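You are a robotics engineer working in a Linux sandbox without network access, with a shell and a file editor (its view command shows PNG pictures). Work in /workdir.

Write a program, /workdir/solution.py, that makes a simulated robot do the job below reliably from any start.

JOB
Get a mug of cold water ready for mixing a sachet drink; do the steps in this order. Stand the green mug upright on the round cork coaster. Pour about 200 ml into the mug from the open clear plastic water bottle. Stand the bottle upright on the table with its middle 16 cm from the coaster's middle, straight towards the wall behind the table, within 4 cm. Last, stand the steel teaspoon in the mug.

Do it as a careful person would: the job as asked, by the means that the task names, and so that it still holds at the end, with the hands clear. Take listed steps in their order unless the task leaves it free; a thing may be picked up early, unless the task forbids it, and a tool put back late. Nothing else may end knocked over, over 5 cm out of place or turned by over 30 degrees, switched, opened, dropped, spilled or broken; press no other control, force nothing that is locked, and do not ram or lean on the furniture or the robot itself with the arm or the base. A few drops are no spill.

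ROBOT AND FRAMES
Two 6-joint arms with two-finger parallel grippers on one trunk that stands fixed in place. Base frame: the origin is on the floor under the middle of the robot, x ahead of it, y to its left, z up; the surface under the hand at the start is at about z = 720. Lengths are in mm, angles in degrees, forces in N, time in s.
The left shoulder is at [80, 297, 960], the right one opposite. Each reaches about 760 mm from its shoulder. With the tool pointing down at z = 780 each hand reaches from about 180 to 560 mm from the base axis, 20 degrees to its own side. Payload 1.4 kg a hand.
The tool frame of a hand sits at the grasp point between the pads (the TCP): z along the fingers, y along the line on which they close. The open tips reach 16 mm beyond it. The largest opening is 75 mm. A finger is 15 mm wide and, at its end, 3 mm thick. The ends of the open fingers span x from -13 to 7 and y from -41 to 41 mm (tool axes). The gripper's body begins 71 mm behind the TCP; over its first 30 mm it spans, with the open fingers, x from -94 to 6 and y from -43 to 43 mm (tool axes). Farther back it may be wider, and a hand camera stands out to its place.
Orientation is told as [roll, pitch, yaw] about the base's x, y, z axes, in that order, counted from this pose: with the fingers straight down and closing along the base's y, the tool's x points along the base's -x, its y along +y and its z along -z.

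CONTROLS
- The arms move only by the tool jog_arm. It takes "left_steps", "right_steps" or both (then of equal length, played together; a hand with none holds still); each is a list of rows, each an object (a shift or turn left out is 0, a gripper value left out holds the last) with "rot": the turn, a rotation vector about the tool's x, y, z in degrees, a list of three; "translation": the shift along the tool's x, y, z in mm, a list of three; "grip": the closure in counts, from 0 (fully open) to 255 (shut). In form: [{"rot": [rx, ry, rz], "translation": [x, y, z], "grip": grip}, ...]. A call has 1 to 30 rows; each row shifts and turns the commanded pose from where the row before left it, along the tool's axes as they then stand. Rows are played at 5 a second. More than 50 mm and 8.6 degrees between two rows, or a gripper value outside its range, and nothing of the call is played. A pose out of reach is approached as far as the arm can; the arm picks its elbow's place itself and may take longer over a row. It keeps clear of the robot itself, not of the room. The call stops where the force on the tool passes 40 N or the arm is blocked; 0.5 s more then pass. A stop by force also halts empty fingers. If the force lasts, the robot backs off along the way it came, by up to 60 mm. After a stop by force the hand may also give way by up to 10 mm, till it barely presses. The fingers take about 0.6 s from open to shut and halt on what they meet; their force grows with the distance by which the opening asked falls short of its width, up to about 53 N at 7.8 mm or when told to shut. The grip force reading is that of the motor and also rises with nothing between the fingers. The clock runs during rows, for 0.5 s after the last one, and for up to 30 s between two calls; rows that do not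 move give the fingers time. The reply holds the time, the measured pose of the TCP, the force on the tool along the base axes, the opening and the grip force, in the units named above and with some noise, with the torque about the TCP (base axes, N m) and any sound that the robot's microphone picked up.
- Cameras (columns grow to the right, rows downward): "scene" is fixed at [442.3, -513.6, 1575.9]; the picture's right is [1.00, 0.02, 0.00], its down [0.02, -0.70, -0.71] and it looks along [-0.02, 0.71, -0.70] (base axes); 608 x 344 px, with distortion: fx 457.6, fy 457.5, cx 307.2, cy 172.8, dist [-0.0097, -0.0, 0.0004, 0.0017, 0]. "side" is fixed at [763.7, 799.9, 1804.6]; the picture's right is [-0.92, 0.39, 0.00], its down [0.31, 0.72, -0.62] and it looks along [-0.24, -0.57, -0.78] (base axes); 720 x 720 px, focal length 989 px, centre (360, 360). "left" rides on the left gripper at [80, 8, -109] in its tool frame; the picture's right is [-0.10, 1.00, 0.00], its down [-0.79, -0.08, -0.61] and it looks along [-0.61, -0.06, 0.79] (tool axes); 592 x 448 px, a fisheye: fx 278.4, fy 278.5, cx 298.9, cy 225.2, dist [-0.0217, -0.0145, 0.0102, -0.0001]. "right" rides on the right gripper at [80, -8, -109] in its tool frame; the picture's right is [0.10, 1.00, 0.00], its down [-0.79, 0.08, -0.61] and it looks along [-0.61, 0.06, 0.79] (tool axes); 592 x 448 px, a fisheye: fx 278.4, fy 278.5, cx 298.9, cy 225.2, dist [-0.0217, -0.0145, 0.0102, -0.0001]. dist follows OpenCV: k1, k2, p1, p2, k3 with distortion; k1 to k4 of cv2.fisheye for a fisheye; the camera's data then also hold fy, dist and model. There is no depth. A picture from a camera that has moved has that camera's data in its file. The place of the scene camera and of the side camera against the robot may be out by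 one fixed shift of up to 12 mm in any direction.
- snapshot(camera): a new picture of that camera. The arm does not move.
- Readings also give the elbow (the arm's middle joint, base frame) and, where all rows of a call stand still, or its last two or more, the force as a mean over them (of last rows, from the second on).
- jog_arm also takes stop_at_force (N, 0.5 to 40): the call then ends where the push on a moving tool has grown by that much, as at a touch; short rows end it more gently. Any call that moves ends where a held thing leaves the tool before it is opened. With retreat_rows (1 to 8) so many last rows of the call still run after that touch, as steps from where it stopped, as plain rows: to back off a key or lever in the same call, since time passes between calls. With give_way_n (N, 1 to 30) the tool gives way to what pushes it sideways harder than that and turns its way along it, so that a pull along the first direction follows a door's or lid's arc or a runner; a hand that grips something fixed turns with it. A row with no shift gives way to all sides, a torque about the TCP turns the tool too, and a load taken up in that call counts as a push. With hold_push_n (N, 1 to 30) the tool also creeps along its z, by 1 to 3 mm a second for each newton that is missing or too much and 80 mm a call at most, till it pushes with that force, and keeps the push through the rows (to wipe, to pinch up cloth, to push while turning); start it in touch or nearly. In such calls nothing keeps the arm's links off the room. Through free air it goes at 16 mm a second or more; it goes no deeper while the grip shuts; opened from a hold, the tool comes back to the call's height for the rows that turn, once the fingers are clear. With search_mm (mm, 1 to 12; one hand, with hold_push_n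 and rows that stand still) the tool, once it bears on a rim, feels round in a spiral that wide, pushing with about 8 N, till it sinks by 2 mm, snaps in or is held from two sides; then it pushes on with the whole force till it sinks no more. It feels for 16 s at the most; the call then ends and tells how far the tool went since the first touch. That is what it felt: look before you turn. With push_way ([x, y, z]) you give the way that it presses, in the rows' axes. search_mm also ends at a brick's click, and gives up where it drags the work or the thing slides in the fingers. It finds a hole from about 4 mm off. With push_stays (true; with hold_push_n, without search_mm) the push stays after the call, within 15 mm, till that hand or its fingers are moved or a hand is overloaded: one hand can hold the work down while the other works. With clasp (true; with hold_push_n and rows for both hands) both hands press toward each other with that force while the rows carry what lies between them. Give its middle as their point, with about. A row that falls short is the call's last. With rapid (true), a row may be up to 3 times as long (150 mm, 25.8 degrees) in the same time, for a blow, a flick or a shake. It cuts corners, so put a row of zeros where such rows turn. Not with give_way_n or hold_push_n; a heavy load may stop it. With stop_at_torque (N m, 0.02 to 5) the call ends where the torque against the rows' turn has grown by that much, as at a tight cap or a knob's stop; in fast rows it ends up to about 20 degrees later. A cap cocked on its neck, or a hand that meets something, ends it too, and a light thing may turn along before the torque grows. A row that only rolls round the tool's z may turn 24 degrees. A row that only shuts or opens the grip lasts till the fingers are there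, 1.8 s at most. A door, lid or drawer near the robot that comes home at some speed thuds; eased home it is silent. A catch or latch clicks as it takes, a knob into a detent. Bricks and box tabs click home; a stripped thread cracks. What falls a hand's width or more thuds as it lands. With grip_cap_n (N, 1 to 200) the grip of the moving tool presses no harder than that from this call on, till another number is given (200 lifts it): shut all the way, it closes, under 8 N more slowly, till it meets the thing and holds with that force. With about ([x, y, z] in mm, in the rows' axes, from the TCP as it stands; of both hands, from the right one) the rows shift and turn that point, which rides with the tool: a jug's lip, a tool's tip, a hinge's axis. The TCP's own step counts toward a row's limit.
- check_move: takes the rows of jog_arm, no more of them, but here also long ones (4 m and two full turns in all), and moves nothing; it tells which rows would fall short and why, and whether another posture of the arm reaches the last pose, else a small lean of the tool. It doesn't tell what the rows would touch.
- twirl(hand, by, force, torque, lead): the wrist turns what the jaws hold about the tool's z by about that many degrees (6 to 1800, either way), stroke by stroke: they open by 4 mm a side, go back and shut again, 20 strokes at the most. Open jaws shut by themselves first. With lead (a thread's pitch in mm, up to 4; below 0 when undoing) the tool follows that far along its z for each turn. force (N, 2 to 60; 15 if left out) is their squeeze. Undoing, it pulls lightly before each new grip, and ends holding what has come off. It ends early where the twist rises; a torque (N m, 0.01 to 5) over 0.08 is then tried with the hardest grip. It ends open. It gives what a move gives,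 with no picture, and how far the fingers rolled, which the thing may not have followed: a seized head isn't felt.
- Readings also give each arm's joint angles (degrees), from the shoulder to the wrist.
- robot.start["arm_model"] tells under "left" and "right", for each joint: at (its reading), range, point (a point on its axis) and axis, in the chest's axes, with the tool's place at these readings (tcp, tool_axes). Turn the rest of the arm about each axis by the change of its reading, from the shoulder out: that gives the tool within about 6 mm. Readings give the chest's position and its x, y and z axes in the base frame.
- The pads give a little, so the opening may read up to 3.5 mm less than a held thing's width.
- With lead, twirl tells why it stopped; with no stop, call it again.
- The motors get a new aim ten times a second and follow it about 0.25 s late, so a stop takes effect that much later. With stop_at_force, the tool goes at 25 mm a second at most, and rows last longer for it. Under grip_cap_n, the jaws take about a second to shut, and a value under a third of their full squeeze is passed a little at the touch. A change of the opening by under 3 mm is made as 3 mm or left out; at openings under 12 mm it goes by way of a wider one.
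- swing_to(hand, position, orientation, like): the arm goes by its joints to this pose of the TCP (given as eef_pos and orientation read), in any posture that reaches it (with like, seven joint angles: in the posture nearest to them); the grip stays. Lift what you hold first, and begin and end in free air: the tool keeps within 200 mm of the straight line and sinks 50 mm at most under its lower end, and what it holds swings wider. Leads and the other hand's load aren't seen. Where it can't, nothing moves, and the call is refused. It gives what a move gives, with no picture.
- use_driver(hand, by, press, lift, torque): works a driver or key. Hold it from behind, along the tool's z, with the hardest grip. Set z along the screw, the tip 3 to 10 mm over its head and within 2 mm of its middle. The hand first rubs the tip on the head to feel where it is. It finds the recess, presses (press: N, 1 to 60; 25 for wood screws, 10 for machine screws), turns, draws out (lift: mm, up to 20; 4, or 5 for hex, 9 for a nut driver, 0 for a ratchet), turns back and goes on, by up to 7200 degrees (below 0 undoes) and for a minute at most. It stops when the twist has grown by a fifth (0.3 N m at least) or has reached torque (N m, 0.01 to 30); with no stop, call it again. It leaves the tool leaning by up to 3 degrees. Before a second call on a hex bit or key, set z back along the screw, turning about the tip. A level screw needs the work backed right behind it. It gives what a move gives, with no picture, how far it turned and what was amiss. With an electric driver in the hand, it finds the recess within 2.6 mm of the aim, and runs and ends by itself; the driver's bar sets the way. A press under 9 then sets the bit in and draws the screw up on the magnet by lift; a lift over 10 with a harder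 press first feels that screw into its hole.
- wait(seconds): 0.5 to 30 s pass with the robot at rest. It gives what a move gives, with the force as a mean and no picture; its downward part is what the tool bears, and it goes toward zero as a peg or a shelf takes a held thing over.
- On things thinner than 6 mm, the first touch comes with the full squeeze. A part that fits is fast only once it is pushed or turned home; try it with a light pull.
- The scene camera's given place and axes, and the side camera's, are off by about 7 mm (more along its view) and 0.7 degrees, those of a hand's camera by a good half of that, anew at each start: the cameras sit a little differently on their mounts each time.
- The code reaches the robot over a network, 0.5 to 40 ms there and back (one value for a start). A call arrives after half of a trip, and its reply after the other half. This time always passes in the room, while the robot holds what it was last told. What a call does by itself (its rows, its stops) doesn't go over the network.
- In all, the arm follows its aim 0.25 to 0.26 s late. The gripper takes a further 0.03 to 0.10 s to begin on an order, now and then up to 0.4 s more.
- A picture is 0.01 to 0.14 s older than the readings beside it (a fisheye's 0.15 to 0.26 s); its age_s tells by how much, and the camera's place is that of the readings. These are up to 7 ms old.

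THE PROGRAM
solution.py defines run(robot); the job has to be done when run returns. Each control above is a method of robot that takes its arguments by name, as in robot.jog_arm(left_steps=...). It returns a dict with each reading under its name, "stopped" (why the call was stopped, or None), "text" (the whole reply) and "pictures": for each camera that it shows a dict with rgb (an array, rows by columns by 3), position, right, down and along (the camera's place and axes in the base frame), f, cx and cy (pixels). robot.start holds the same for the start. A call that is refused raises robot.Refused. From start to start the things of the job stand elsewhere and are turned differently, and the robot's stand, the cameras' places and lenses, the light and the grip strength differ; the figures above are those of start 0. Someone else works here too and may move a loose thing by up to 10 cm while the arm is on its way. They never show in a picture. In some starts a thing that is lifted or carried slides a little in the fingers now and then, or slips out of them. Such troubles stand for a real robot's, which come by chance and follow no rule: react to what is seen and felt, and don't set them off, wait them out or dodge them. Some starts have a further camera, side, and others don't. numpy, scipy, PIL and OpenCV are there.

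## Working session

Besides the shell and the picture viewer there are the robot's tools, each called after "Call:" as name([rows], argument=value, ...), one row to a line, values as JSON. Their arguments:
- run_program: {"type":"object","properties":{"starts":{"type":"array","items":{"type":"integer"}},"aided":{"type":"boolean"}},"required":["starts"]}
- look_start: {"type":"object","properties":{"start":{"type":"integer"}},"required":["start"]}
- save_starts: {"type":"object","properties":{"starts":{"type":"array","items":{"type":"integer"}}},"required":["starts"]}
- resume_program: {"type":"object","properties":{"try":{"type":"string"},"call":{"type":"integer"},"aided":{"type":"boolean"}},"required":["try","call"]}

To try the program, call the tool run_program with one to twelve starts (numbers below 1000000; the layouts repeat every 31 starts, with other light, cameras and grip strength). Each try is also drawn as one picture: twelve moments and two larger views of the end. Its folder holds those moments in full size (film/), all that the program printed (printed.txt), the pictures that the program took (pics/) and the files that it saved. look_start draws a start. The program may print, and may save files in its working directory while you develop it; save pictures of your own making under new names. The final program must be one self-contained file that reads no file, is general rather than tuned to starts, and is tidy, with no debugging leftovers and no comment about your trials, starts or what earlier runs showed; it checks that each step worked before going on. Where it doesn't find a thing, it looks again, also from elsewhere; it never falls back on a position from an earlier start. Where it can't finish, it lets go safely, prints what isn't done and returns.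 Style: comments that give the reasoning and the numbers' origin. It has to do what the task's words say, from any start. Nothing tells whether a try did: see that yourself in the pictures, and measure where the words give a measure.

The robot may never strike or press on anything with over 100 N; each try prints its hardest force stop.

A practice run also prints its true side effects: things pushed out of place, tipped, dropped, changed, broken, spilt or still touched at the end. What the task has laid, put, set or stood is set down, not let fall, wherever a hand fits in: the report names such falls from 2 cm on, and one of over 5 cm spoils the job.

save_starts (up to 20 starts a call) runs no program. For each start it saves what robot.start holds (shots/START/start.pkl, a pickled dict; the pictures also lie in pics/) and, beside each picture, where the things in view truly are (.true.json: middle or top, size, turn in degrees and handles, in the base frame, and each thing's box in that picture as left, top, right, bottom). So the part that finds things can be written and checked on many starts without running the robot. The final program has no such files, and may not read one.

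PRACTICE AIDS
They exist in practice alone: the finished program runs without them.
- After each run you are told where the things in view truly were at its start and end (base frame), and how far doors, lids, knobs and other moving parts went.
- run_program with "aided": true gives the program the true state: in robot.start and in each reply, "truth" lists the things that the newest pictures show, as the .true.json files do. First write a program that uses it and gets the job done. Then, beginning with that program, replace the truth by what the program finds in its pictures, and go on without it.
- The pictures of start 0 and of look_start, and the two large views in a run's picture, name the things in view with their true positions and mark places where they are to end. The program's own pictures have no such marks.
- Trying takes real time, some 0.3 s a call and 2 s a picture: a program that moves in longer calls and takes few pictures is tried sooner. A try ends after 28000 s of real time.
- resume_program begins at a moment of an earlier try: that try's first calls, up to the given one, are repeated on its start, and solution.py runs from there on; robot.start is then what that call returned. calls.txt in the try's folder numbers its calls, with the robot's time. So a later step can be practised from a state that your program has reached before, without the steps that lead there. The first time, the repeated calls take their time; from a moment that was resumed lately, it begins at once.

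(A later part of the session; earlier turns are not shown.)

```bash
cd /workdir/dev; cat parts/50_see* parts/55_water*
```

```text
# -------------------------------------------------------------------------- things
# A thing is found by trying poses for it and seeing how well its marks then fall on the
# pictures. Marks are (stain, points, the way into the stain, two ways out of it).

FINE = 2.5     # the narrowest gap over which a contrast is taken
CLOSE = 330.0  # within this distance a pixel is about a millimetre wide
BLEED = {"green": 1.5}  # the pixels by which a bright background eats into a dark stain


def hoop(radius, z, half_span=180, count=16):
    """Points on a level circle, evenly to both sides of +x."""
    return radius * heading(np.linspace(-half_span, half_span, 2 * count + 1)[1::2]) + z * UP


def edge(stain, points, outward):
    """Marks for where a stain ends."""
    return stain, *np.broadcast_arrays(points, -outward, outward, outward)


def stripe(stain, points, across):
    """Marks for a thin line of a stain."""
    return stain, *np.broadcast_arrays(points, 0, 2 * across, -2 * across)


def border(stain, points, outward):
    """Marks for a thin line of a stain that may go on to one side."""
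    return stain, *np.broadcast_arrays(points, 0, 2 * outward, 2 * outward)


def flanks(radius, heights):
    """Points and normals on both sides of a round thing seen from +x; a near eye grazes it at about 80 degrees."""
    angles, z = grid([-80, 80], heights)
    return np.resize(radius, (len(z), 1)) * heading(angles) + np.outer(z, UP), heading(angles)


class Thing:
    """One of the job's things. Its frame has z up and its origin where it stands.

    facing: marks that look the same from all sides, given for an eye towards +x
    fixed: marks that turn with the thing
    below: what takes the place of `facing` for an eye under the thing's top
    above: further marks of that kind that show only from above
    solids: upright cylinders (x, radius, height) that cover it where it stands
    clear: the clarity from which it counts as seen
    balls, corners: balls (x, y, z, radius) and points that cover it in a hand
    """

    def __init__(self, name, mass, solids, balls, corners, facing, fixed=(), below=(), above=(), clear=0.3):
        self.name, self.mass, self.clear = name, mass, clear
        self.solids = np.array(solids, float)
        self.facing, self.fixed, self.below, self.above = facing, fixed, below or facing, above
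        self.balls = np.vstack([balls, np.pad(np.concatenate(corners), ((0, 0), (0, 1)))])
        self.middle = [0, 0, 0.4 * self.solids[0, 2]]
        self.pose = None

    @property
    def place(self):
        return self.pose[:3, 3]

    def contrasts(self, view, poses, gap, turned=True):
        """For each pose, each mark's contrast over `gap` mm to both sides; NaN where it is not in sight.

        A gap wider than the finest also widens thin lines, so that a coarse search does not step over them.
        """
        eye = np.einsum("nji,nj->ni", poses[:, :3, :3], view.eye - poses[:, :3, 3])
        distance = np.median(norm(eye - self.middle))
        facing = poses @ turn("z", bearing(eye))
        steepness = np.median(unit(eye - self.solids[0, 2] * UP)[:, 2])
        groups = [(self.below if steepness < 0 else self.facing, facing),
                  (self.above if steepness > 0.4 else (), facing), (self.fixed if turned else (), poses)]
        found, pixel = [], distance / view.focal[0]
        for marks, frames in groups:
            for stain, points, *ways in marks:
                spread = 0 if ways[0].any() else int(min((gap - FINE) / pixel, 12))
                points = points + ways[0] * BLEED.get(stain, 0) * pixel
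                inside, *outside = (view.sample(view.stain(stain, spread), apply(frames, points + gap * way))
                                    for way in ways)
                found.append(inside - np.maximum(*outside))
        return np.concatenate(found, 1)

    def ranked(self, views, poses, gap, turned=True):
        """The poses, those that suit the views best first."""
        scores = sum(np.nansum(self.contrasts(view, poses, gap, turned), 1) for view in views)
        return poses[np.argsort(-scores, kind="stable")]

    def clarity(self, views, pose):
        """The marks' mean contrast in the best sixth of the views; a view counts as showing half of them at least."""
        found = [self.contrasts(view, pose[None], 3.5) for view in views]
        means = sorted(np.nansum(marks) / max(np.isfinite(marks).sum(), marks.size / 2) for marks in found)
        return np.mean(means[-len(views) // 6:])

    def search(self, views, xs, ys, level):
        """The best upright pose over this grid, and its clarity.

        From close by, a tall thing's size tells its distance, so its height is left free
        too: that takes up the few millimetres by which the hand's own height is out.
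        """
        poses = shift(*grid(xs, ys, [level]))
        nearest = min(norm(poses[:, :3, 3].mean(0) + self.middle - view.eye) for view in views)
        rises = [0, -1, 1] if nearest < CLOSE and self.solids[0, 2] > 50 and len(views) == 1 else [0]

        def nudges(step):
            x, y, z, yaw = step * np.array(grid([0, -1, 1], [0, -1, 1], rises, [0, -1, 1] if self.fixed else [0]))
            return shift(x, y, z) @ turn("z", yaw)

        poses = self.ranked(views, (poses[:, None] @ shift(z=5.0 * np.array(rises))).reshape(-1, 4, 4), 6.0, False)
        if self.fixed:
            poses = self.ranked(views, (poses[:60, None] @ turn("z", np.arange(0, 360, 4))).reshape(-1, 4, 4), 5.0)
        pose = self.ranked(views, (poses[:40 // len(views) + 4, None] @ nudges(2.5)).reshape(-1, 4, 4), 3.5)[0]
        for step in (2.0, 1.0, 0.5):
            for _ in range(8):
                last, pose = pose, self.ranked(views, pose @ nudges(step), FINE + 0.75 * (step - 0.5))[0]
                if np.array_equal(last, pose):
                    break
        return pose, self.clarity(views, pose)


# The sizes below were measured on pictures of the things.

MUG_HEIGHT, MUG_BORE, MUG_FLOOR = 95.0, 35.0, 5.0  # the bore is a radius
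COASTER_HEIGHT = 6.0
BOTTLE_HEIGHT, BOTTLE_WIDTH = 213.0, 64.0


def make_mug():
    ear = np.array([[50, 0, 79], [62, 0, 75], [70, 0, 63], [71, 0, 50], [67, 0, 36], [59, 0, 23], [50, 0, 16]], float)
    round_ear = [side * way for side in (1, -1) for way in (5 * unit(ear - [42, 0, 50]), 6.5 * heading(90))]
    return Thing("mug", 0.34, [(0, 39, 95), (58, 19, 85)],
                 [(0, 0, 48, 39), (58, 0, 35, 19), (58, 0, 65, 19)], [hoop(39, 0, count=10), hoop(39, 95, count=10)],
                 facing=[edge("green", *flanks(39.3, np.arange(12, 90, 10))),
                         edge("green", hoop(38, 95.3, 70, 10), unit(hoop(-0.7, 1, 70, 10))),
                         edge("green", hoop(38, 1.5, 60, 6), unit(hoop(1, -1, 60, 6)))],
                 fixed=[edge("green", ear + way, unit(way)) for way in round_ear],
                 above=[edge("grey", hoop(38, 95, count=18), hoop(1, 0, count=18))])


def make_coaster():
    return Thing("coaster", 0.01, [(0, 50, 6)], [(0, 0, 3, 3)], [hoop(50, 0)],
                 facing=[edge("cork", hoop(50, 4, count=24), hoop(1, 0, count=24))], clear=0.18)


def make_bottle():
    # The label (65 to 113 mm) has a navy line along both edges; the neck has a yellow ring.
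    # The foot shows grey against the table, and so does the label from above. From below,
    # the grey wall is behind the bottle, and only the outline tells its sides.
    heights = np.r_[20:60:10, 140:186:7.5]
    sides, outward = flanks(np.interp(heights, [135, 190], [32, 12]), heights)
    return Thing("bottle", 0.4, [(0, 32, 145), (0, 24, 175), (0, 16, 213)],
                 [(0, 0, z, 32) for z in (32, 55, 80, 105, 128)] + [(0, 0, 155, 24), (0, 0, 178, 16), (0, 0, 199, 16)],
                 [hoop(31, 0, count=10), hoop(13, 213, count=6)],
                 facing=[stripe("yellow", hoop(15, 201, 80, 6), UP), stripe("ink", hoop(32, 112.5, 55, 4), UP),
                         border("ink", hoop(32, 66.5, 55, 8), -UP), border("blue", hoop(32, 66.5, 55, 4), -UP),
                         edge("grey", *flanks(31, np.r_[5:30:6, 68:112:5])),
                         edge("grey", hoop(28, 1, 85, 8), unit(hoop(1, -0.7, 85, 8)))],
                 below=[border("yellow", hoop(15, 201, 80, 12), UP), stripe("ink", hoop(32, 112.5, 65, 12), 0.7 * UP),
                        border("ink", hoop(32, 66.5, 65, 4), -UP), border("blue", hoop(32, 66.5, 65, 8), -UP),
                        stripe("outline", sides, outward), edge("grey", *flanks(31, [5, 9])),
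                        edge("grey", hoop(28, 1, 80, 12), unit(hoop(1, -0.7, 80, 12)))])


def make_spoon():
    # The origin is under the bowl's middle. The handle falls from the neck to the table.
    bowl = hoop(1, 0)
    handle = np.column_stack([np.linspace(-32, -112, 17), np.zeros(17), np.linspace(12, -1, 17).clip(1.5)])
    return Thing("spoon", 0.02, [(0, 22, 14), (-45, 22, 13), (-92, 25, 6)],
                 [(0, 0, 10, 10), (-40, 0, 10, 4)], [hoop(1, 10, count=8) * [23, 15, 1], [(-117, 0, 1)]],
                 facing=[edge("grey", hoop(17, 9, count=8), hoop(1, 0, count=8))],
                 fixed=[edge("grey", bowl * [22, 14, 0] + 10 * UP, bowl), stripe("grey", handle, 1.3 * heading(90)),
                        edge("grey", np.tile([-117, 0, 1.5], (2, 1)), heading(180))], clear=0.55)


def handle_shows(views, mug):
    """Whether the spoon's handle stands out of the mug, as a thin grey or dark line in a third of many views.

    It leans on the rim by 15 to 35 degrees and ends 40 mm higher.
    """
    way, lean, z = np.meshgrid(np.arange(0, 360, 4), np.radians(np.arange(15, 36, 3)), np.arange(8, 40, 3))
    points = mug.place + heading(way) * (33 + z * np.tan(lean))[..., None] + (MUG_HEIGHT + z)[..., None] * UP
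    scores = []
    for view in views:
        thin = np.maximum(*(cv2.morphologyEx(image, cv2.MORPH_TOPHAT, np.ones((9, 9)))
                            for image in (np.nan_to_num(view.stain("grey")), -2 * view.logs[..., 0])))
        cv2.fillConvexPoly(thin, view.pixels(mug.place + hoop(44, MUG_HEIGHT)).astype(np.int32), 0)  # the rim is thin too
        along = view.sample(cv2.dilate(thin, np.ones((3, 3))) + view.blind, points.reshape(-1, z.shape[-1], 3))
        scores.append(np.median(np.nan_to_num(along), 1))
    print("  handle", np.sort(scores, 0)[-len(views) // 3].max().round(2))  #DBG
    return np.sort(scores, 0)[-len(views) // 3].max() > 0.35  # an empty mug gives 0.25 at most, a spoon 0.5 or more


class Label:
    """The print on the held bottle, which shows how that has slid since the fingers closed on it.

    A slide is (x, z, tip, spin): the bottle shifts and tips between the pads, and spins about its own axis.
    """

    def __init__(self, view, in_hand):
        facing = bearing((inv(in_hand) @ view.arm.mount)[:3, 3])
        around, z = grid(facing + np.arange(-50, 51, 2.5), np.arange(64, 115, 1.2))
        self.points = (view.width / 2 + 1) * heading(around) + np.outer(z, UP)  # squeezed; the pads give 1 mm each
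        self.pivot = shift(*apply(in_hand, self.points).mean(0))  # tipping about it hardly moves the print
        self.taken, self.slide = in_hand, np.zeros(4)
        self.first = self.prints(view, self.slide[None])[0]

    def in_hand(self, x, z, tip, spin=0.0):
        return self.pivot @ shift(x, 0, z) @ turn("y", tip) @ inv(self.pivot) @ self.taken @ turn("z", spin)

    def prints(self, view, slides):
        """What the view shows on the label after each slide, less light and shade, as a unit vector."""
        points = apply(view.tool @ self.in_hand(*slides.T), self.points)
        return unit(np.nan_to_num(view.sample(view.detail, points)) + 1e-9)

    def follow(self, view):
        """Finds the slide after which the print looks as it did at first; tells how alike it looks, up to 1."""
        # The label's edges tell the shift along the bottle whatever its spin, so that is sought first.
        for ranges in [(np.arange(-15, 25, 1.5), np.arange(-12, 17, 4), np.arange(-32, 33, 8), [0]),
                       ([0, -0.7, 0.7], [0, -3, 3], [0, -6, 6], np.arange(-30, 31, 2.5))]:
            slides = self.slide + np.column_stack(grid(*ranges))
            likeness = np.concatenate([self.prints(view, part) @ self.first for part in np.array_split(slides, 20)])
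            self.slide = slides[likeness.argmax()]
        simplex = self.slide + np.vstack([np.zeros(4), np.diag([0.6, 2, 4, 2])])
        fit = optimize.minimize(lambda slide: -self.prints(view, slide[None])[0] @ self.first, self.slide,
                                method="Nelder-Mead", options={"initial_simplex": simplex, "xatol": 0.1})
        self.slide = fit.x
        return -fit.fun


# ----------------------------------------------------------------------- the table

WORK_AREA = np.column_stack(grid(np.arange(330, 700, 10), np.arange(-350, 350, 10), [TABLE_Z]))[None]


def learn_wood(arm, views):
    """Takes the table's tints as this arm's camera sees them."""
    arm.wood = np.nanmedian([view.sample(view.tints + view.blind[..., None], WORK_AREA)
                             for view in views if view.arm is arm], (0, 1, 2))


def wood_share(views, points):
    """The share of the views that show wood at each of the points (rows by columns by 3).

    In log(B/G), grey things are 0.4 over the wood and a yellow cap 0.8 under it. Steel
    mirrors the wood's tints, but is darker than the arms' shadows are.
    """
    votes = []
    for view in views:
        light, blueness = view.logs[..., 1] + view.blind, view.tints[..., 1] - view.arm.wood[1]
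        wood = (light > np.nanmedian(view.sample(light, WORK_AREA)) - 0.5) & (blueness > -0.4) & (blueness < 0.18)
        votes.append(view.sample(wood + view.blind, points))
    return np.nansum(votes, 0) / np.isfinite(votes).sum(0).clip(1)


def find_clutter(views, known):
    """Upright cylinders (x, y, radius, top) round all that stands within reach, but for the known ones."""
    step = 5
    points = np.stack(np.meshgrid(np.arange(180, 890, step), np.arange(-600, 600, step), [TABLE_Z], indexing="ij"), -1)[:, :, 0]
    patches, _ = ndimage.label(wood_share(views, points) < 0.33)
    depth = step * ndimage.distance_transform_edt((patches > 0) & ~np.isin(patches, patches[0]))  # the first row is floor
    found = []
    while depth.max() > 9:  # the widest circle that fits into what is left of the patches
        place, radius = points.reshape(-1, 3)[depth.argmax()], depth.max()
        depth[norm(points - place) < radius + 15] = 0
        if (norm(known[:, :2] - place[:2]) > known[:, 2] + 5).all():
            # It ends where wood shows behind it, or else is taken as half again as tall as it is wide.
            heights = np.linspace(0, 3 * radius, 16)
            free = wood_share(views, place + heights[None, :, None] * UP)[0] > 0.5
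            found.append((*place[:2], radius + 8, TABLE_Z + heights[free].min(initial=3 * radius)))
    return np.reshape(found, (-1, 4))


# --------------------------------------------------------------------------- water
# Water may look darker or brighter than the mug's white wall, but it is always bluer: blue
# less red steps up by 4 to 11 % of the wall's brightness at the waterline, and by 2.5 % at
# most at a shadow. (Their ratio would not do: it is mere noise in the mug's dark depth.)

WALL_HEIGHTS = np.arange(0, MUG_HEIGHT, 0.5)


def wall_blueness(view, place):
    """Blue less red on the mug's far inner wall at each height, each as a share of what it is near the rim."""
    around = heading(bearing(place - view.eye) + np.arange(-75, 76, 2.5))
    rays = place + MUG_BORE * around + WALL_HEIGHTS[:, None, None] * UP - view.eye
    eye = view.eye - place - MUG_HEIGHT * UP
    entries = eye - rays * eye[2] / rays[..., 2:]  # where the rays pass the mouth
    colours = np.ma.masked_invalid(view.sample(np.exp(view.logs) + view.blind[..., None], view.eye + rays))
    colours[(entries @ eye > 0) & (norm(entries) > MUG_BORE - 2.5)] = np.ma.masked
    red, _, blue = (colours / np.ma.median(colours[abs(WALL_HEIGHTS - 79) < 9], (0, 1))).T
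    # The median passes over the jet and the bottle's neck.
    return np.where(red.count(0) > 8, np.ma.median((blue - red) / np.maximum(red, 1), 0).filled(np.nan), np.nan)


def water_shown(blueness):
    """The water under the strongest step in blueness; 0 if there is no such step."""
    ramp = np.sin(np.linspace(0, 2 * np.pi, 37))  # reaches 9 mm each way, for the cameras blur colours
    steps = np.nan_to_num(np.correlate(blueness, 2 * ramp / abs(ramp).sum(), "valid"))
    level = WALL_HEIGHTS[len(ramp) // 2 + steps.argmax()]
    print("   step", level, steps.max().round(3))  #DBG
    return np.pi * MUG_BORE ** 2 * (level - MUG_FLOOR) / 1000 if steps.max() > 0.03 else 0.0
```

```bash
cd /workdir/dev; cat parts/10_kin* parts/20_cam* parts/30_arm* parts/40_calib*
```

```text
# ---------------------------------------------------------------------- kinematics
# The lengths and limits are those of robot.start["arm_model"]. The right arm mirrors
# the left, so `side` (+1 left, -1 right) is all that tells them apart.

JOINTS = [0, 1, 3, 4, 5, 6]  # the third of the seven readings is not a real joint
LIMITS = np.array([[-148, 173], [-88, 118], [2, 175], [-88, 88], [2, 178], [-118, 118]], float)
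UPPER_ARM, FOREARM, WRIST_DROP = 264.0, (245.0, 60.0), 74.0
WRIST_TO_TCP = (44.0, 0.0, 166.3)
ELBOW_STRAIGHT = np.degrees(np.arctan2(FOREARM[1], FOREARM[0]))  # joint 3 at full stretch


def chain(side, q):
    """The frames of the six joints, then the tool's."""
    q = np.moveaxis(np.asarray(q, float), -1, 0)
    links = [shift(60, 300 * side, 960) @ turn("z", -side * q[0]),
             shift(x=20) @ turn("y", q[1]),
             shift(z=UPPER_ARM) @ turn("y", q[2] - 90),
             shift(FOREARM[0], 0, FOREARM[1]) @ turn("y", q[3] - 90),
             shift(z=-WRIST_DROP) @ turn("x", side * (q[4] - 90)),
             turn("z", side * q[5]),
             DOWN @ shift(*WRIST_TO_TCP)]
    return list(itertools.accumulate(links, np.matmul))


def forward(side, q):
    return chain(side, q)[-1]


def inverse(side, pose):
    """The joint angles for a tool pose, elbow up; NaN where it is out of reach."""
    wrist = (pose @ inv(shift(*WRIST_TO_TCP)))[..., :3, 3] - [60, 300 * side, 960]
    swivel = bearing(wrist)
    rest = turn("z", -swivel) @ pose @ DOWN  # = turn y, then x, then z
    pitch = np.arctan2(rest[..., 0, 2], rest[..., 2, 2])
    yaw = -np.degrees(np.arcsin(rest[..., 1, 2].clip(-1, 1)))
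    roll = np.degrees(np.arctan2(rest[..., 1, 0], rest[..., 1, 1]))
    out = norm(wrist[..., :2]) - 20 + WRIST_DROP * np.sin(pitch)
    up = wrist[..., 2] + WRIST_DROP * np.cos(pitch)
    a, b, c = UPPER_ARM, np.hypot(*FOREARM), np.hypot(out, up)
    with np.errstate(invalid="ignore"):
        elbow = 180 + ELBOW_STRAIGHT - np.degrees(np.arccos((a * a + b * b - c * c) / (2 * a * b)))
        shoulder = np.degrees(np.arctan2(out, up) - np.arccos((a * a + c * c - b * b) / (2 * a * c)))
    return np.stack([-side * swivel, shoulder, elbow, np.degrees(pitch) + 180 - shoulder - elbow,
                     90 + side * yaw, side * roll], -1)


def torques(side, q, masses):
    """What the masses, each (kg, index of its frame, place in that frame), put on each joint (N m)."""
    frames = chain(side, q)
    axes = [-side * frames[0][..., :3, 2]] + [frame[..., :3, 1] for frame in frames[1:4]]
    axes += [side * frames[4][..., :3, 0], side * frames[5][..., :3, 2]]
    total = np.zeros(np.shape(q))
    for mass, link, place in masses:
        centre = apply(frames[link], [place])[..., 0, :]
        for j in range(min(link, 5) + 1):
            moment = np.cross(centre - frames[j][..., :3, 3], [0, 0, -9.81e-3 * mass])
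            total[..., j] += (moment * axes[j]).sum(-1)
    return total


# ------------------------------------------------------------------------- cameras

LENS_RADIUS = 285    # pixels; the fisheye's picture fades out beyond
CAMERA_PITCH = 37.6  # between a hand's camera and its fingers

# A colour is told by log(R/G) and log(B/G), less those of the table's wood, which cancels
# a camera's cast. These are the factors of the two and a constant.
COLOURS = {"green": (-3.3, 0.0, -0.5), "cork": (5.0, 0.0, 0.0), "grey": (0.0, 4.0, -0.2),
           "yellow": (0.5, -1.0, 0.5), "blue": (-1.0, 1.0, -0.5)}


class View:
    """A picture of a hand's fisheye camera, and the posture that it was taken in."""

    def __init__(self, arm, picture):
        self.arm = arm
        self.joints, self.width = arm.bent_joints(), arm.width
        self.rgb = picture["rgb"]
        self.focal = np.array([picture["f"], picture["fy"]])
        self.centre = np.array([picture["cx"], picture["cy"]])
        self.dist = np.r_[np.asarray(picture["dist"])[::-1], 1.0]
        self.place()

    def place(self):
        """Sets the poses of the tool and the camera by the arm's calibration."""
        self.tool = self.arm.forward(self.joints + self.arm.offsets)
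        self.pose = self.tool @ self.arm.mount
        self.eye = self.pose[:3, 3]

    def pixels(self, points):
        local = (np.asarray(points, float) - self.eye) @ self.pose[:3, :3]
        across = norm(local[..., :2]) + 1e-9
        angle = np.arctan2(across, local[..., 2])
        scale = angle * np.polyval(self.dist, angle ** 2) / across
        return local[..., :2] * scale[..., None] * self.focal + self.centre

    def own_rays(self, pixels):
        """The directions of the pixels in the camera's axes."""
        flat = (np.asarray(pixels, float) - self.centre) / self.focal
        angle = radius = norm(flat) + 1e-9
        for _ in range(5):
            angle = radius / np.polyval(self.dist, angle ** 2)
        return np.concatenate([flat * (np.sin(angle) / radius)[..., None], np.cos(angle)[..., None]], -1)

    def on_level(self, pixels, z):
        """Where the pixels' rays come down to height z."""
        rays = self.own_rays(pixels) @ self.pose[:3, :3].T
        return self.eye + rays * ((z - self.eye[2]) / np.minimum(rays[..., 2:], -1e-3))

    def sample(self, image, points):
        """A float image's values where the points (rows by columns by 3) lie in the picture; NaN outside it."""
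        return cv2.remap(image, self.pixels(points).astype(np.float32), None, cv2.INTER_LINEAR,
                         borderValue=[np.nan] * 4)

    def logs(self):
        return np.log(cv2.GaussianBlur(self.rgb.astype(np.float32), (0, 0), 0.6) + 4)

    @property
    def tints(self):
        """log(R/G) and log(B/G) of each pixel, which shadows and brightness leave alone."""
        return self.logs[..., ::2] - self.logs[..., 1:2]

    def detail(self):
        """The fine pattern in log(R), where blue print is dark."""
        fine, coarse = (cv2.GaussianBlur(self.logs[..., 0], (0, 0), sigma) for sigma in (0.8, 3))
        return fine - coarse + self.blind

    def blind(self):
        """NaN for the pixels outside the lens's circle or taken up by the hand, 0 for the others."""
        hand = np.zeros(self.rgb.shape[:2], np.uint8)
        fingers = finger_points(self.width)
        palm = np.column_stack(grid([-94, 7], np.linspace(-64, 64, 5), [-68, -120]))
        for part in (fingers[fingers[:, 1] > 0], fingers[fingers[:, 1] < 0], palm):
            cv2.fillConvexPoly(hand, cv2.convexHull(self.pixels(apply(self.tool, part)).astype(np.int32)), 1)
        rows, columns = np.indices(hand.shape)
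        outside = np.hypot(columns - self.centre[0], rows - self.centre[1]) > LENS_RADIUS
        return np.where(outside | ndimage.binary_dilation(hand, iterations=4), np.nan, 0).astype(np.float32)

    @functools.lru_cache(maxsize=120)  # enough for one search in all the survey's views
    def stain(self, name, spread=0):
        """How strongly each pixel, or one within `spread` pixels of it, shows a stain, from 0 to 1."""
        if name == "ink":  # much less red than its surroundings
            value = 2.5 * (cv2.GaussianBlur(self.logs[..., 0], (0, 0), 5) - self.logs[..., 0])
        elif name == "outline":  # any change from pixel to pixel
            value = 5 * np.hypot(*np.gradient(self.logs, axis=(0, 1))).mean(2)
        else:
            value = (self.tints - self.arm.wood) @ COLOURS[name][:2] + COLOURS[name][2]
        disc = cv2.getStructuringElement(cv2.MORPH_ELLIPSE, (2 * spread + 1,) * 2)
        return cv2.dilate(value.clip(0, 1).astype(np.float32), disc) + self.blind

# ---------------------------------------------------------------------------- arms
# Three things part a commanded posture from the true one:
#   friction and load keep the motors short of their aim (seen in the readings);
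#   links and gears bend under weight and have play (the same at every start);
#   each joint's zero is off by some degrees (found anew by `calibrate`).
# The constants were fitted to camera poses recovered from pictures in many postures.

LINK_MASSES = [(1.5, 1, (0, 0, 132)), (1.0, 2, (122, 0, 30)), (0.45, 3, (0, 0, -37)),
               (0.35, 4, (0, 0, -20)), (0.6, 5, (0, 0, -80))]
BENDING = np.array([0.0, 0.05, 0.05, 0.38, 1.1, 0.0])          # degrees per N m of the arm's weight
LOAD_BENDING = np.array([0.0, 0.05, 0.05, 0.4, 0.6, 0.6])      # degrees per N m of a load
PLAY = np.array([0.10, 0.03, 0.03, 0.03, 0.03, 0.04])          # degrees, against the last motion
FRICTION = np.array([0.14, 0.55, 0.45, 0.30, 0.25, 0.26])      # degrees that a motor trails by
SOFTNESS = np.array([0.72, 0.72, 0.72, 5.7, 5.7, 5.7])         # degrees that a motor yields per N m
OPENING = 75.0


class Arm:
    """One arm, steered in true poses."""

    def __init__(self, robot, name):
        self.robot, self.name = robot, name
        self.side = 1 if name == "left" else -1
        self.reply = robot.start
        self.offsets = np.zeros(6)
        self.base = np.eye(4)      # how the arm truly sits on the trunk
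        self.motion = np.zeros(6)  # the way each joint last went, -1 to 1
        self.trim = np.zeros(6)    # what the aim still needed beyond the model
        self.held = None           # the thing in the fingers
        self.in_hand = np.eye(4)   # its pose in the tool's frame
        self.borne = 0.0           # the share of its weight that the arm bears
        self.jaws = None           # how the fingers take it
        self.retreat = None        # how the tool backs off from it; None once it has
        self.setbacks = 0          # since it was taken
        self.label = None          # follows a held bottle's slides
        self.aim = self.read_pose()
        picture = robot.start["pictures"][name]
        axes = Rotation.from_matrix(np.column_stack([picture[key] for key in ("right", "down", "along")]))
        self.mount = inv(self.aim) @ make_pose(picture["position"], axes)

    def read(self, key):
        return np.asarray(self.reply[f"{self.name}_{key}"], float)

    def read_pose(self):
        angles = Rotation.from_euler("xyz", self.read("orientation"), degrees=True)
        return make_pose(self.read("eef_pos"), angles) @ DOWN

    @property
    def load(self):
        if self.held is None:
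            return []
        return [(self.borne * self.held.mass, 6, apply(self.in_hand, [self.held.middle])[0])]

    def held_balls(self):
        return () if self.held is None else carried(self.in_hand, self.held.balls)

    def bending(self, q):
        return (BENDING * torques(self.side, q, LINK_MASSES)
                + LOAD_BENDING * torques(self.side, q, self.load))

    def bent_joints(self):
        q = self.read("joint angles")[JOINTS]
        return q + self.bending(q) - PLAY * self.motion

    def forward(self, q):
        return self.base @ forward(self.side, q)

    def inverse(self, pose):
        return inverse(self.side, inv(self.base) @ pose)

    @property
    def joints(self):
        return self.bent_joints() + self.offsets

    @property
    def pose(self):
        return self.forward(self.joints)

    @property
    def width(self):
        return float(self.read("grip_width"))

    def holds(self):
        return self.jaws.narrowest < self.width < self.jaws.widest

    def call(self, rows, **options):
        try:
            self.reply = self.robot.jog_arm(**{f"{self.name}_steps": rows}, **options)
            stopped = self.reply["stopped"] or ("out of reach" in self.reply["text"] and "out of reach")
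        except self.robot.Refused as refusal:
            stopped = refusal
        lost = self.held is not None and not self.holds()
        if stopped:  # some rows were dropped, so the aim has to be told from the readings
            q = self.read("joint angles")[JOINTS]
            self.aim = forward(self.side, q - SOFTNESS * torques(self.side, q, [] if lost else self.load))
            self.trim = np.zeros(6)
        require(not lost, f"the {self.name} hand has lost its hold")
        require(not stopped, f"the {self.name} arm was stopped: {stopped}")

    def pace(self, path, speed):
        """The postures that a path passes every fifth of a second, at up to `speed` mm/s."""
        poses = self.forward(path)
        # A degree of the tool counts as 5 mm, which keeps turning as far inside a row's limit as
        # shifting. So does a degree of a big joint: near full stretch these outrun the tool.
        steps = np.max([norm(np.diff(poses[:, :3, 3], axis=0)), 5 * norm(np.diff(path[:, :3], axis=0)),
                        5 * norm(turn_vector(inv(poses[:-1]) @ poses[1:]))], 0)
        along = np.r_[0, np.cumsum(steps + 1e-6)]
        marks = np.linspace(0, along[-1], int(along[-1] / 8) + 3)
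        posture_at = interpolate.make_interp_spline(along, path, k=1)
        # The soft arm lags and swings if its speed changes by over 30 mm/s at once, at an
        # end or a corner, or by over 250 mm/s in a second.
        ways = np.pad(5 * np.diff(posture_at(marks)[:, :3], axis=0) / marks[1], ((1, 1), (0, 0)))
        limits = 30 / norm(np.diff(ways, axis=0)).clip(30 / speed)
        speeds = np.sqrt((limits ** 2 + 2 * 250 * abs(marks - marks[:, None])).min(1))
        times = np.r_[0, np.cumsum(2 * marks[1] / (speeds[1:] + speeds[:-1]))]
        return posture_at(np.interp(np.linspace(0, times[-1], int(5 * times[-1]) + 2), times, marks))

    def move(self, path, speed=150.0, within=None):
        """Goes through closely spaced postures, and settles on the last if told how closely."""
        require((slack(self, path) > -9).all(), f"the {self.name} arm cannot reach that far")
        postures = self.pace(np.vstack([self.joints, path]), speed)
        if len(postures) > 31:  # more rows than a call takes, so it stops gently half-way
            for half in np.array_split(postures[1:], 2):
                self.move(half, speed)
        else:
            self.call([self.row_to(q, q - last) for last, q in itertools.pairwise(postures)])
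        if within:
            self.settle(path[-1], within)

    def row_to(self, q, change):
        """The row that brings the true joints to q, with all that is known of the arm allowed for."""
        self.motion = (self.motion + change / 0.15).clip(-1, 1)
        aim = forward(self.side, q - self.offsets - self.bending(q) + self.trim
                      + (FRICTION + PLAY) * self.motion - SOFTNESS * torques(self.side, q, self.load))
        step = inv(self.aim) @ aim
        # What is beyond a row's limit of 50 mm and 8.6 degrees is left to the next row.
        way, spin = np.array([step[:3, 3], turn_vector(step)]) / max(1, norm(step[:3, 3]) / 49, norm(turn_vector(step)) / 8.4)
        self.aim = self.aim @ make_pose(way, Rotation.from_rotvec(spin, degrees=True))
        return {"translation": way.tolist(), "rot": spin.tolist()}

    def settle(self, q, within=1.5):
        """Nudges the aim until the readings put the tool within so many mm of posture q."""
        goal = self.forward(q)
        for _ in range(5):
            miss = inv(goal) @ self.pose
            if max(norm(miss[:3, 3]), 3 * norm(turn_vector(miss))) < within:
                return
            error = q - self.joints
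            self.trim = (self.trim + (0.7 * error).clip(-2, 2)).clip(-5, 5)
            self.call([self.row_to(q, 0 * error)])

    def bear(self, share, q):
        """Takes over or hands back the held thing's weight, with the aim kept on posture q."""
        rows = []
        for self.borne in np.linspace(self.borne, share, 4)[1:]:
            self.trim = 0.5 * self.trim
            rows.append(self.row_to(q, 0 * q))
        self.call(rows)

    def line(self, pose):
        """The postures of the straight way from here to a pose."""
        return self.inverse(straight(self.pose, pose))

    def swing(self, q):
        """The postures from here to q with all joints turning evenly."""
        return np.linspace(self.joints, q, int(abs(q - self.joints).max() / 2) + 2)[1:]

    def grip(self, width, force=200):
        self.call([{"grip": int(round(255 * (1 - width / OPENING)))}], grip_cap_n=force)

    def wait(self, seconds):
        self.reply = self.robot.wait(seconds=seconds)

    def look(self):
        self.wait(0.5)  # a fisheye's picture is up to 0.26 s old, so the arm first comes to rest
        return View(self, self.robot.snapshot(camera=self.name)["pictures"][self.name])


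# --------------------------------------------------------------------- calibration
# The survey postures turn every joint widely (which is what tells the joints' zeros
# apart), show the whole work area many times over, and keep the fingers 8 cm above a
# standing bottle. PARK is out of the other arm's way.

PARK = np.array([-30, -20, 100, 70, 90, 0], float)
SURVEY = np.array([[-36, 0, 93, 69, 72, -44], [-29, 10, 61, 77, 74, -59], [-33, 30, 60, 73, 47, -75],
                   [-7, 24, 45, 65, 54, -72], [48, 13, 103, 8, 113, -52], [10, -10, 130, 7, 63, -106],
                   [75, 3, 65, 79, 122, -50], [49, 17, 76, 78, 119, 77], [24, -26, 137, 20, 123, 107],
                   [-23, -2, 98, 74, 65, 6], PARK], float)
AT_WORK = np.array([20, 40, 75, 65, 90, 0], float)  # the hand pointing down, just over the table
FINGERTIPS = np.array([[5.5, -39.3, 16.0], [5.5, 39.3, 16.0]])  # their corners nearest the camera


def find_hand(views):
    """What all of an arm's pictures share: the mask of the clear field, and the fingertips' pixels."""
    # The dark hand stays put while the bright room moves behind it.
    bright = np.percentile([view.rgb.max(2) for view in views], 65, axis=0).astype(np.float32)
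    tips, limits = [], []
    for u, v in views[0].pixels(apply(views[0].tool, FINGERTIPS)).astype(int):
        window = cv2.resize(bright[v - 35:v + 45, u - 35:u + 35], None, fx=4, fy=4, interpolation=cv2.INTER_CUBIC)
        limits.append((np.percentile(window, 3) + np.median(window)) / 2)
        parts, _ = ndimage.label(window < limits[-1])
        rows, columns = np.nonzero(parts == np.bincount(parts[-1], minlength=2)[1:].argmax() + 1)
        tips.append([u - 35.4 + columns[rows < rows.min() + 6].mean() / 4, v - 35.5 + rows.min() / 4])
    dark = ndimage.binary_opening(bright < 1.1 * max(limits), iterations=1)
    parts, _ = ndimage.label(dark)
    hand = ndimage.binary_fill_holes(parts == np.bincount(parts[-40:, 250:350].ravel(), minlength=2)[1:].argmax() + 1)
    rows, columns = np.indices(bright.shape)
    lens = np.hypot(columns - views[0].centre[0], rows - views[0].centre[1]) < LENS_RADIUS
    return lens & ~ndimage.binary_dilation(hand, iterations=4), np.array(tips)


def match_views(views):
    """Spots seen in two views: both views' indices and both rays, in the cameras' axes."""
    sift = cv2.SIFT_create(contrastThreshold=0.008, enable_precise_upscale=True)  # wood grain is faint
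    spots = []
    for view in views:
        keys, looks = sift.detectAndCompute(cv2.cvtColor(view.rgb, cv2.COLOR_RGB2GRAY),
                                            view.arm.field.astype(np.uint8))
        spots.append((view.own_rays([key.pt for key in keys]), np.sqrt(looks / looks.sum(1, keepdims=True))))
    found = []
    for i, j in itertools.combinations(range(len(views)), 2):
        distance = np.sqrt((2 - 2 * spots[i][1] @ spots[j][1].T).clip(0))
        partner = distance.argmin(1)
        best, second = np.partition(distance, 1, axis=1)[:, :2].T
        sure = (distance.argmin(0)[partner] == np.arange(len(partner))) & (best < 0.75 * second)
        a, b = spots[i][0][sure], spots[j][0][partner[sure]]
        if len(a) < 12:
            continue
        _, agree = cv2.findEssentialMat(a[:, :2] / a[:, 2:], b[:, :2] / b[:, 2:], np.eye(3),
                                        cv2.USAC_ACCURATE, 0.999, 0.004)
        if agree is not None and agree.sum() >= 12:
            keep = np.flatnonzero(agree)[:120]  # no one pair shall outvote the others
            found.append((np.full(len(keep), i), np.full(len(keep), j), a[keep], b[keep]))
    if len(found) < len(views):
        raise Trouble("the survey pictures have too little in common to calibrate the arms")
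    return [np.concatenate(column) for column in zip(*found)]


def calibrate(arms, views):
    """Finds the joints' zeros, the arms' seats and the cameras' mounts that make all views agree.

    The two rays of a matched spot must meet, most of them on the table top, and the
    fingertips must appear where they are.
    """
    groups = [[i for i, view in enumerate(views) if view.arm is arm] for arm in arms]
    tip_rays = []
    for arm, group in zip(arms, groups):
        arm.field, tips = find_hand([views[i] for i in group])
        tip_rays.append(views[group[0]].own_rays(tips))
    first, second, first_rays, second_rays = match_views(views)
    joints = np.array([view.joints for view in views])
    given_mounts = [arm.mount for arm in arms]
    count = len(first)

    def parts(k, x):
        """An arm's 17 unknowns as its joints' zeros, its camera's mount and its seat."""
        shoulder = shift(60, 300 * arms[k].side, 960)
        return (x[:6], shift(*x[6:9]) @ given_mounts[k] @ make_pose((0, 0, 0), Rotation.from_rotvec(x[9:12], degrees=True)),
                shift(*x[12:15]) @ shoulder @ turn("x", x[15]) @ turn("y", x[16]) @ inv(shoulder))

    def errors(x):
        """How far the rays miss each other, the table top and the fingertips (pixels); the hands' drift (mm)."""
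        poses, tips, drifts = np.zeros((len(views), 4, 4)), [], []
        for k, (arm, own) in enumerate(zip(arms, x.reshape(2, -1))):
            offsets, mount, base = parts(k, own)
            poses[groups[k]] = base @ forward(arm.side, joints[groups[k]] + offsets) @ mount
            tips.append((unit(apply(inv(mount), FINGERTIPS)) - tip_rays[k])[:, :2].ravel())
            drifts.append((base @ forward(arm.side, AT_WORK + offsets) - forward(arm.side, AT_WORK))[:3, 3])
        a = np.einsum("nij,nj->ni", poses[first, :3, :3], first_rays)
        b = np.einsum("nij,nj->ni", poses[second, :3, :3], second_rays)
        span = poses[first, :3, 3] - poses[second, :3, 3]
        apart = (np.cross(a, b) * span).sum(1) / np.hypot(norm(np.cross(a, span)), norm(np.cross(b, span)))
        a_down, b_down = np.maximum(-a[:, 2], 0.05), np.maximum(-b[:, 2], 0.05)
        a_far, b_far = (poses[first, 2, 3] - TABLE_Z) / a_down, (poses[second, 2, 3] - TABLE_Z) / b_down
        gap = (span + a * a_far[:, None] - b * b_far[:, None])[:, :2]
        off_table = (gap * unit(span[:, :2])).sum(1) / np.hypot(a_far / a_down, b_far / b_down)
        return np.concatenate([views[0].focal[0] * np.concatenate([apart, off_table, *tips]), *drifts])

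    # How far each unknown may be expected to be out. The pictures cannot tell where the
    # whole scene lies; that comes from the hands being within about 7 mm of their readings.
    spread = np.tile([0.5, 0.5, 0.8, 4, 3, 3, 5, 5, 5, 0.3, 0.3, 0.3, 30, 30, 30, 0.5, 0.5], 2)
    x = np.zeros(len(spread))
    # The tolerance shrinks, so that false matches and spots off the table drop out.
    for step, tolerance in enumerate([40, 20, 10, 5, 3, 2, 3, 2, 1.5, 1, 1, 0.7, 0.7, 0.7]):
        error = errors(x)
        slopes = np.column_stack([(errors(x + 1e-4 * d) - error) / 1e-4 for d in np.eye(len(x))])
        weights = 0.2 / (1 + (error / tolerance) ** 2) ** 2
        weights[count:2 * count] *= step >= 6
        weights[-14:-6] = 6 / (1 + (error[-14:-6] / max(tolerance, 4)) ** 2)
        weights[-6:] = 7 ** -2.0
        x -= np.linalg.solve((slopes.T * weights) @ slopes + np.diag(spread ** -2.0),
                             slopes.T @ (weights * error) + x / spread ** 2)
    left_over = np.median(abs(errors(x)[:count]))
    print(f"calibrated on {count} matches, {left_over:.2f} px left over")
    if left_over > 1.0:
        raise Trouble("the survey pictures do not agree with the arms' model")
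    for k, (arm, own) in enumerate(zip(arms, x.reshape(2, -1))):
        arm.offsets, arm.mount, arm.base = parts(k, own)
    for view in views:
        view.place()


def survey(arms):
    """Lifts both arms clear, photographs the table from all survey postures, and calibrates."""
    for arm in arms:
        # Straight up first, in case the hand starts low; tipping it keeps joint 4 in range.
        pose = arm.pose
        if pose[2, 3] < 1000:
            raised = shift(*pose[:2, 3], 1030) @ turn("y", -15) @ DOWN
            arm.move(arm.line(raised))
        arm.move(arm.swing(PARK))
    views = []
    for arm in arms:
        for posture in SURVEY:
            arm.move(arm.swing(posture))
            views.append(arm.look())
    calibrate(arms, views)
    return views
```

```bash
cd /workdir/dev; cat w4.py w5.py; cat sm.py; ls /workdir/runs 2>/dev/null | tail -20; ls /workdir
```

```text
from lab import *
import warnings; warnings.simplefilter('ignore')
def wall(v,c,img):
    around = heading(bearing(c - v.eye) + np.arange(-75, 76, 2.5))
    rays = c + MUG_BORE * around + WALL_HEIGHTS[:, None, None] * UP - v.eye
    eye = v.eye - c - MUG_HEIGHT * UP
    entries = eye - rays * eye[2] / rays[..., 2:]
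    W=v.sample(img+v.blind[...,None],v.eye+rays)
    seen=((entries @ eye < 0) | (norm(entries) < MUG_BORE - 2.5))
    return np.where(seen[...,None],W,np.nan)
def extract(r):
    """small crops of all water views"""
    D,arms,V=rec(r); out=[]
    for i,v in enumerate(V[:-1]):
        e=v.extra
        if e['tag']=='pour_water' and e['other'][0]=='bottle' and not e['held']:
            c=V[i+1].extra['things']['mug'][:3,3]
            u=v.pixels(c+70*UP).round().astype(int); crop=np.pad(v.rgb,((70,70),(70,70),(0,0)))[u[1]:u[1]+140,u[0]:u[0]+140]
            out.append(dict(i=i,W=wall(v,c,v.logs),crop=crop,tilt=tilt_of(e['other'][1]),eye=v.eye-c))
    return out
if __name__=='__main__':
    import os
    for r in sys.argv[1:]:
        try: pickle.dump(extract(r),open(f'cache/w_{r}.pkl','wb'))
        except Exception as e: print(r,repr(e))
from lab import *
import warnings; warnings.simplefilter('ignore')
ims=[]
for r in sys.argv[1].split(','):
    L=pickle.load(open(f'cache/w_{r}.pkl','rb'))
    for d in L[eval(sys.argv[2]) if len(sys.argv)>2 else slice(None)]:
        W=d['W']; a=cv2.resize(d['crop'][25:115,25:115],(180,180),interpolation=cv2.INTER_CUBIC)
        rgb=np.exp(W); b=np.uint8(np.nan_to_num(rgb*230/np.nanpercentile(rgb,97)).clip(0,255))[::-1]
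        B=W[...,2]-W[...,0]; c=np.uint8(np.nan_to_num(128+(B-np.nanmedian(L[0]['W'][...,2]-L[0]['W'][...,0]))*450).clip(0,255))[::-1]
        im=np.vstack([a,np.hstack([cv2.resize(b,(90,190)),cv2.resize(np.dstack([c]*3),(90,190))])])
        ims.append(label(im,f"{d['i']} {d['tilt']:.0f}"))
mont(ims,7)
"""short summary of runs' logs"""
import sys,glob,re
for d in sorted(glob.glob(f'/workdir/runs/{sys.argv[1]}*')):
    L=open(d+'/log.txt').read().splitlines(); print('##',d.split('/')[-1])
    w=[]; st=None
    for l in L:
        t=l.split()
        if t[1]=='step': st=t[3]
        if t[1]=='tilt' and (float(t[-1])>0 or float(t[2])==0): w.append(f'{float(t[3]):.0f}:{t[-1]}({st})')
    print('  water',' '.join(w))
    print('  holds',min([float(l.split()[-2]) for l in L if ' hold [' in l],default=0),[l.split('hold')[1] for l in L if ' hold [' in l][-1:],'closed',[l.split()[-2] for l in L if 'closed' in l])
    cl={}
    for l in L:
        m=re.search(r'spot (\w+) . (\d+) \[(.*)\] \S+ (\S+)',l)
        if m: cl.setdefault((m[1],m[2]=='1'),[]).append((float(m[4]),max(abs(float(x)) for x in m[3].split()[:2])))
    print('  clarity',' '.join(f"{k[0]}{'1' if k[1] else 'N'}:{min(x[0] for x in v if x[0]>0.2 or k[0]!='spoon'):.2f}/{max([x[1] for x in v if x[1]<30],default=0):.0f}" for k,v in cl.items()),[l.split()[-1] for l in L if 'handle' in l])
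    print('  ',' | '.join(l for l in L if re.search(r'setback|\] (mug|bottle|spoon|pour) |== shift',l)).replace('  ',' ')[:900])
017_start5
017_start7
018_start16
019_start16
020_start16
021_start16
022_start7
023_start5
024_start16
024_start24
024_start28
024_start5
025_start37
025_start39
025_start40
025_start42
026_start45
026_start46
026_start49
026_start50
dev
pics
runs
shots
solution.py
start0
```

```bash
cd /workdir/dev; cat w6.py w7.py hb.py hb3.py rp.py d1.py; cat lab.py
```

```text
from lab import *
import warnings; warnings.simplefilter('ignore')
def med(A,q=50): return np.where(np.isfinite(A).sum(1)>8,np.nanpercentile(A,q,axis=1),np.nan)
def step(b):
    ramp = np.sin(np.linspace(0, 2 * np.pi, 37))
    steps = np.nan_to_num(np.correlate(b, 2 * ramp / abs(ramp).sum(), "valid")); k=steps.argmax()
    far=abs(np.arange(len(steps))-k)>22
    return WALL_HEIGHTS[18+k],steps[k],steps[far].max()
def old(W): return med(W[...,2]-W[...,0])
def lin(W,p=1,q=50):
    rgb=np.exp(W)-4; top=np.nanmedian(rgb[140:176],(0,1)); rel=rgb/top
    return med((rel[...,2]-rel[...,0])/np.maximum(rel[...,0],p),q)
F=dict(old=(old,1),lin=(lin,1),lin0=(lin,0),lin7=(lambda W:lin(W,0.7),1),lin70=(lambda W:lin(W,0.7),0))
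for f in sorted(glob.glob('cache/w_*.pkl')):
    L=pickle.load(open(f,'rb'))
    if len(L)<3: continue
    print(f, 'eye',L[0]['eye'].round(), 'top', np.nanmedian(np.exp(L[1]['W'][140:176]),(0,1)).round())
    for n,(g,dry) in F.items():
        d=np.nan_to_num(g(L[1]['W']))*dry
        print(f'  {n:6s}',' '.join('%2.0f:%3.0f/%-2.0f'%(a,b*1000,c*1000) for a,b,c in (step(g(x['W'])-d) for x in L[2:][-11:])))
from lab import *
for r in sys.argv[1:]:
    D,arms,V=rec(r); out=[]; dry=None; n=0
    S.print=lambda *a:out.append('%2.0f:%3.0f'%(a[1],a[2]*1000))
    for i,v in enumerate(V[:-1]):
        e=v.extra
        if e['tag']=='pour_water' and e['other'][0]=='bottle' and not e['held']:
            b=wall_blueness(v,V[i+1].extra['things']['mug'][:3,3]); n+=1
            if n==1: dry=np.nan_to_num(b)
            else: water_shown(b-dry)
    print(r,' '.join(out))
from lab import *
import itertools,warnings; warnings.simplefilter('ignore')
def sets(r):
    D=pickle.load(open(f'/workdir/runs/{r}/rec.pkl','rb')); arms={}
    for n,a in D['arms'].items():
        o=S.Arm.__new__(S.Arm); o.base=np.eye(4); o.held=None; o.__dict__.update(a); o.name=n; o.side=1 if n=='left' else -1; arms[n]=o
    def mk(v):
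        a=arms[v['name']]; a.bent_joints=lambda v=v:v['joints']; a.reply={a.name+'_grip_width':v['width']}; w=S.View(a,v['pic']); return w
    V=[mk(v) for v in D['views'][:22]]
    for a in arms.values(): S.learn_wood(a,V)
    del V
    G=[[i for i,_ in g] for k,g in itertools.groupby(enumerate(D['views']),lambda x:x[1]['tag']) if k=='look_round']
    for g in G:
        if len(g)>22: g=g[:22]
        if len(g) not in (6,22): continue
        e=D['views'][g[-1]]; m=(D['views'][g[-1]+1]['things'] if g[-1]+1<len(D['views']) else D['things'])['mug']
        sp=[tr(D['views'][i]['truth']).get('teaspoon') for i in g]; sp=[s for s in sp if s]
        pos=bool(sp and sp[-1]['centre'][2]>770)
        yield pos,m[:3,3],[mk(D['views'][i]) for i in g]
        if len(g)==22: yield pos,m[:3,3],[mk(D['views'][g[i]]) for i in (2,7,9,13,18,20)]
def scores(view,place,kind):
    way, lean, z = np.meshgrid(np.arange(0, 360, 4), np.radians(np.arange(15, 36, 3)), np.arange(8, 40, 3))
    points = place + heading(way) * (33 + z * np.tan(lean))[..., None] + (MUG_HEIGHT + z)[..., None] * UP
    out=[]
    for n in (5,7,9):
        k=np.ones((n,n))
        grey=cv2.morphologyEx(np.nan_to_num(view.stain("grey")), cv2.MORPH_TOPHAT, k)
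        dark=cv2.morphologyEx(np.ascontiguousarray(view.logs[...,0]), cv2.MORPH_BLACKHAT, k)
        thin=cv2.dilate(np.maximum(grey,(2*dark).clip(0,1)),np.ones((3,3)))+view.blind
        thin[view.stain("green",2)>0.5]=np.nan
        cv2.fillConvexPoly(thin, view.pixels(place + hoop(44, MUG_HEIGHT)).astype(np.int32), np.nan)
        out.append(view.sample(thin, points.reshape(-1, z.shape[-1], 3)).astype(np.float16))
    return out
if __name__=='__main__':
    for r in sys.argv[1:]:
        pickle.dump([(pos,np.array([scores(v,m,0) for v in V])) for pos,m,V in sets(r)],open(f'cache/h_{r}.pkl','wb'))
from hv import *
class M: pass
for r in sys.argv[1:]:
    D=pickle.load(open(f'/workdir/runs/{r}/rec.pkl','rb')); m=M(); m.place=D['views'][22]['things']['mug'][:3,3]; del D
    T,V=some(r,range(22)); print(r,end=''); handle_shows(V,m)
    if r=='026_start45':
        m.place=T['mug'][:3,3]; T,V=some(r,range(164,186)); print('pos',end=''); handle_shows(V,m)
"""rebuilds the job as it stood at a view"""
from lab import *
def state(r,i):
    D=pickle.load(open(f'/workdir/runs/{r}/rec.pkl','rb'))
    class R: start=D['start']
    job=S.Job(R); e=D['views'][i]
    for a in job.arms:
        a.__dict__.update(D['arms'][a.name])
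    V=[]
    for v in D['views'][:22]:
        a=job.arms[v['name']=='right']; a.bent_joints=lambda v=v:v['joints']; a.reply={a.name+'_grip_width':v['width']}; V.append(S.View(a,v['pic'])); del a.bent_joints
    job.overview=V
    for a in job.arms: S.learn_wood(a,V)
    for t in job.things: t.pose=D['views'][22]['things'][t.name]
    job.clutter=S.find_clutter(V,job.solids())
    for t in job.things: t.pose=e['things'][t.name]
    rep=[l[2] for l in D['log'] if 'clock' in l[2] and l[2]['clock']<=e['clock']][-1]
    for a in job.arms:
        a.reply=rep; c=[c for c in D['calls'] if c['name']==a.name and c['clock']<=e['clock']][-1]; a.in_hand=c['in_hand']; a.held={t.name:t for t in job.things}.get(c['held'])
    return D,job
from rp import *
D,job=state('026_start46',69); arm=job.arms[1]; print(job.clutter[job.clutter[:,0]<760].round()); arm.jaws=BOTTLE_JAWS
for k,(st,b) in enumerate(BOTTLE_APPROACHES[:1]):
    arm.retreat=inv(st[0])@st[2]
    poses=all_round(job.bottle_goal()); tools=poses@inv(arm.in_hand); above=shift(z=22)@tools; solids=job.solids()
    a=merit(arm,np.stack([tools,tools@arm.retreat],1),solids,75); b=merit(arm,above[:,None],solids,arm.width,arm.held_balls())
    print(k,[(h,round(x),round(y)) for h,x,y in zip(HEADINGS.tolist(),a,b) if max(x,y)>0])
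for j in np.flatnonzero(b>0): print(HEADINGS[j],arm.inverse(above[j]).round(),route(arm,above[j],solids,True) is not None)
print(arm.joints,room(arm,arm.joints[None],solids,arm.width,arm.held_balls()), arm.pose@arm.in_hand)
import pickle,glob,json,numpy as np,cv2,types,sys
import build
S=types.ModuleType('S'); exec(compile(build.source(),'solution_src','exec'),S.__dict__)
globals().update({k:v for k,v in S.__dict__.items() if not k.startswith('__')})
np.set_printoptions(precision=2,suppress=True,linewidth=200)
class FA: pass
def rec(path):
    D=pickle.load(open(f'/workdir/runs/{path}/rec.pkl','rb')); arms={}
    for n,a in D['arms'].items():
        o=S.Arm.__new__(S.Arm); o.base=np.eye(4); o.held=None; o.__dict__.update(a); o.name=n; o.side=1 if n=='left' else -1; arms[n]=o
    V=[]
    for v in D['views']:
        a=arms[v['name']]; a.bent_joints=lambda v=v:v['joints']; a.reply={a.name+'_grip_width':v['width']}; w=S.View(a,v['pic']); w.tag=v['tag']; w.truth=tr(v['truth']); w.clock=v['clock']; w.extra=v; V.append(w)
    for a in arms.values(): S.learn_wood(a,[v for v in V if v.tag=='survey'])
    return D,arms,V
def tr(l):
    T={}
    for t in l or []: T.setdefault(t['name']+('_top' if 'top' in t else ''),t)
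    return T
def mont(ims,cols,name='o.png'):
    ims=list(ims); h=max(i.shape[0] for i in ims); w=max(i.shape[1] for i in ims)
    ims=[np.pad(i if i.ndim==3 else np.dstack([i]*3),((0,h-i.shape[0]),(0,w-i.shape[1]),(0,0))) for i in ims]
    while len(ims)%cols: ims.append(np.zeros_like(ims[0]))
    cv2.imwrite('/workdir/dev/'+name,np.vstack([np.hstack(ims[i:i+cols]) for i in range(0,len(ims),cols)])[:,:,::-1])
def line(im,uv,col=(255,0,0),closed=False): cv2.polylines(im,[np.int32(np.asarray(uv)*16)],closed,col,1,cv2.LINE_AA,4)
def label(im,t): cv2.putText(im,str(t),(4,16),0,0.5,(255,0,0),1,cv2.LINE_AA); return im
def circ(c,r,n=48): return np.asarray(c,float)+r*heading(np.linspace(0,360,n))
```

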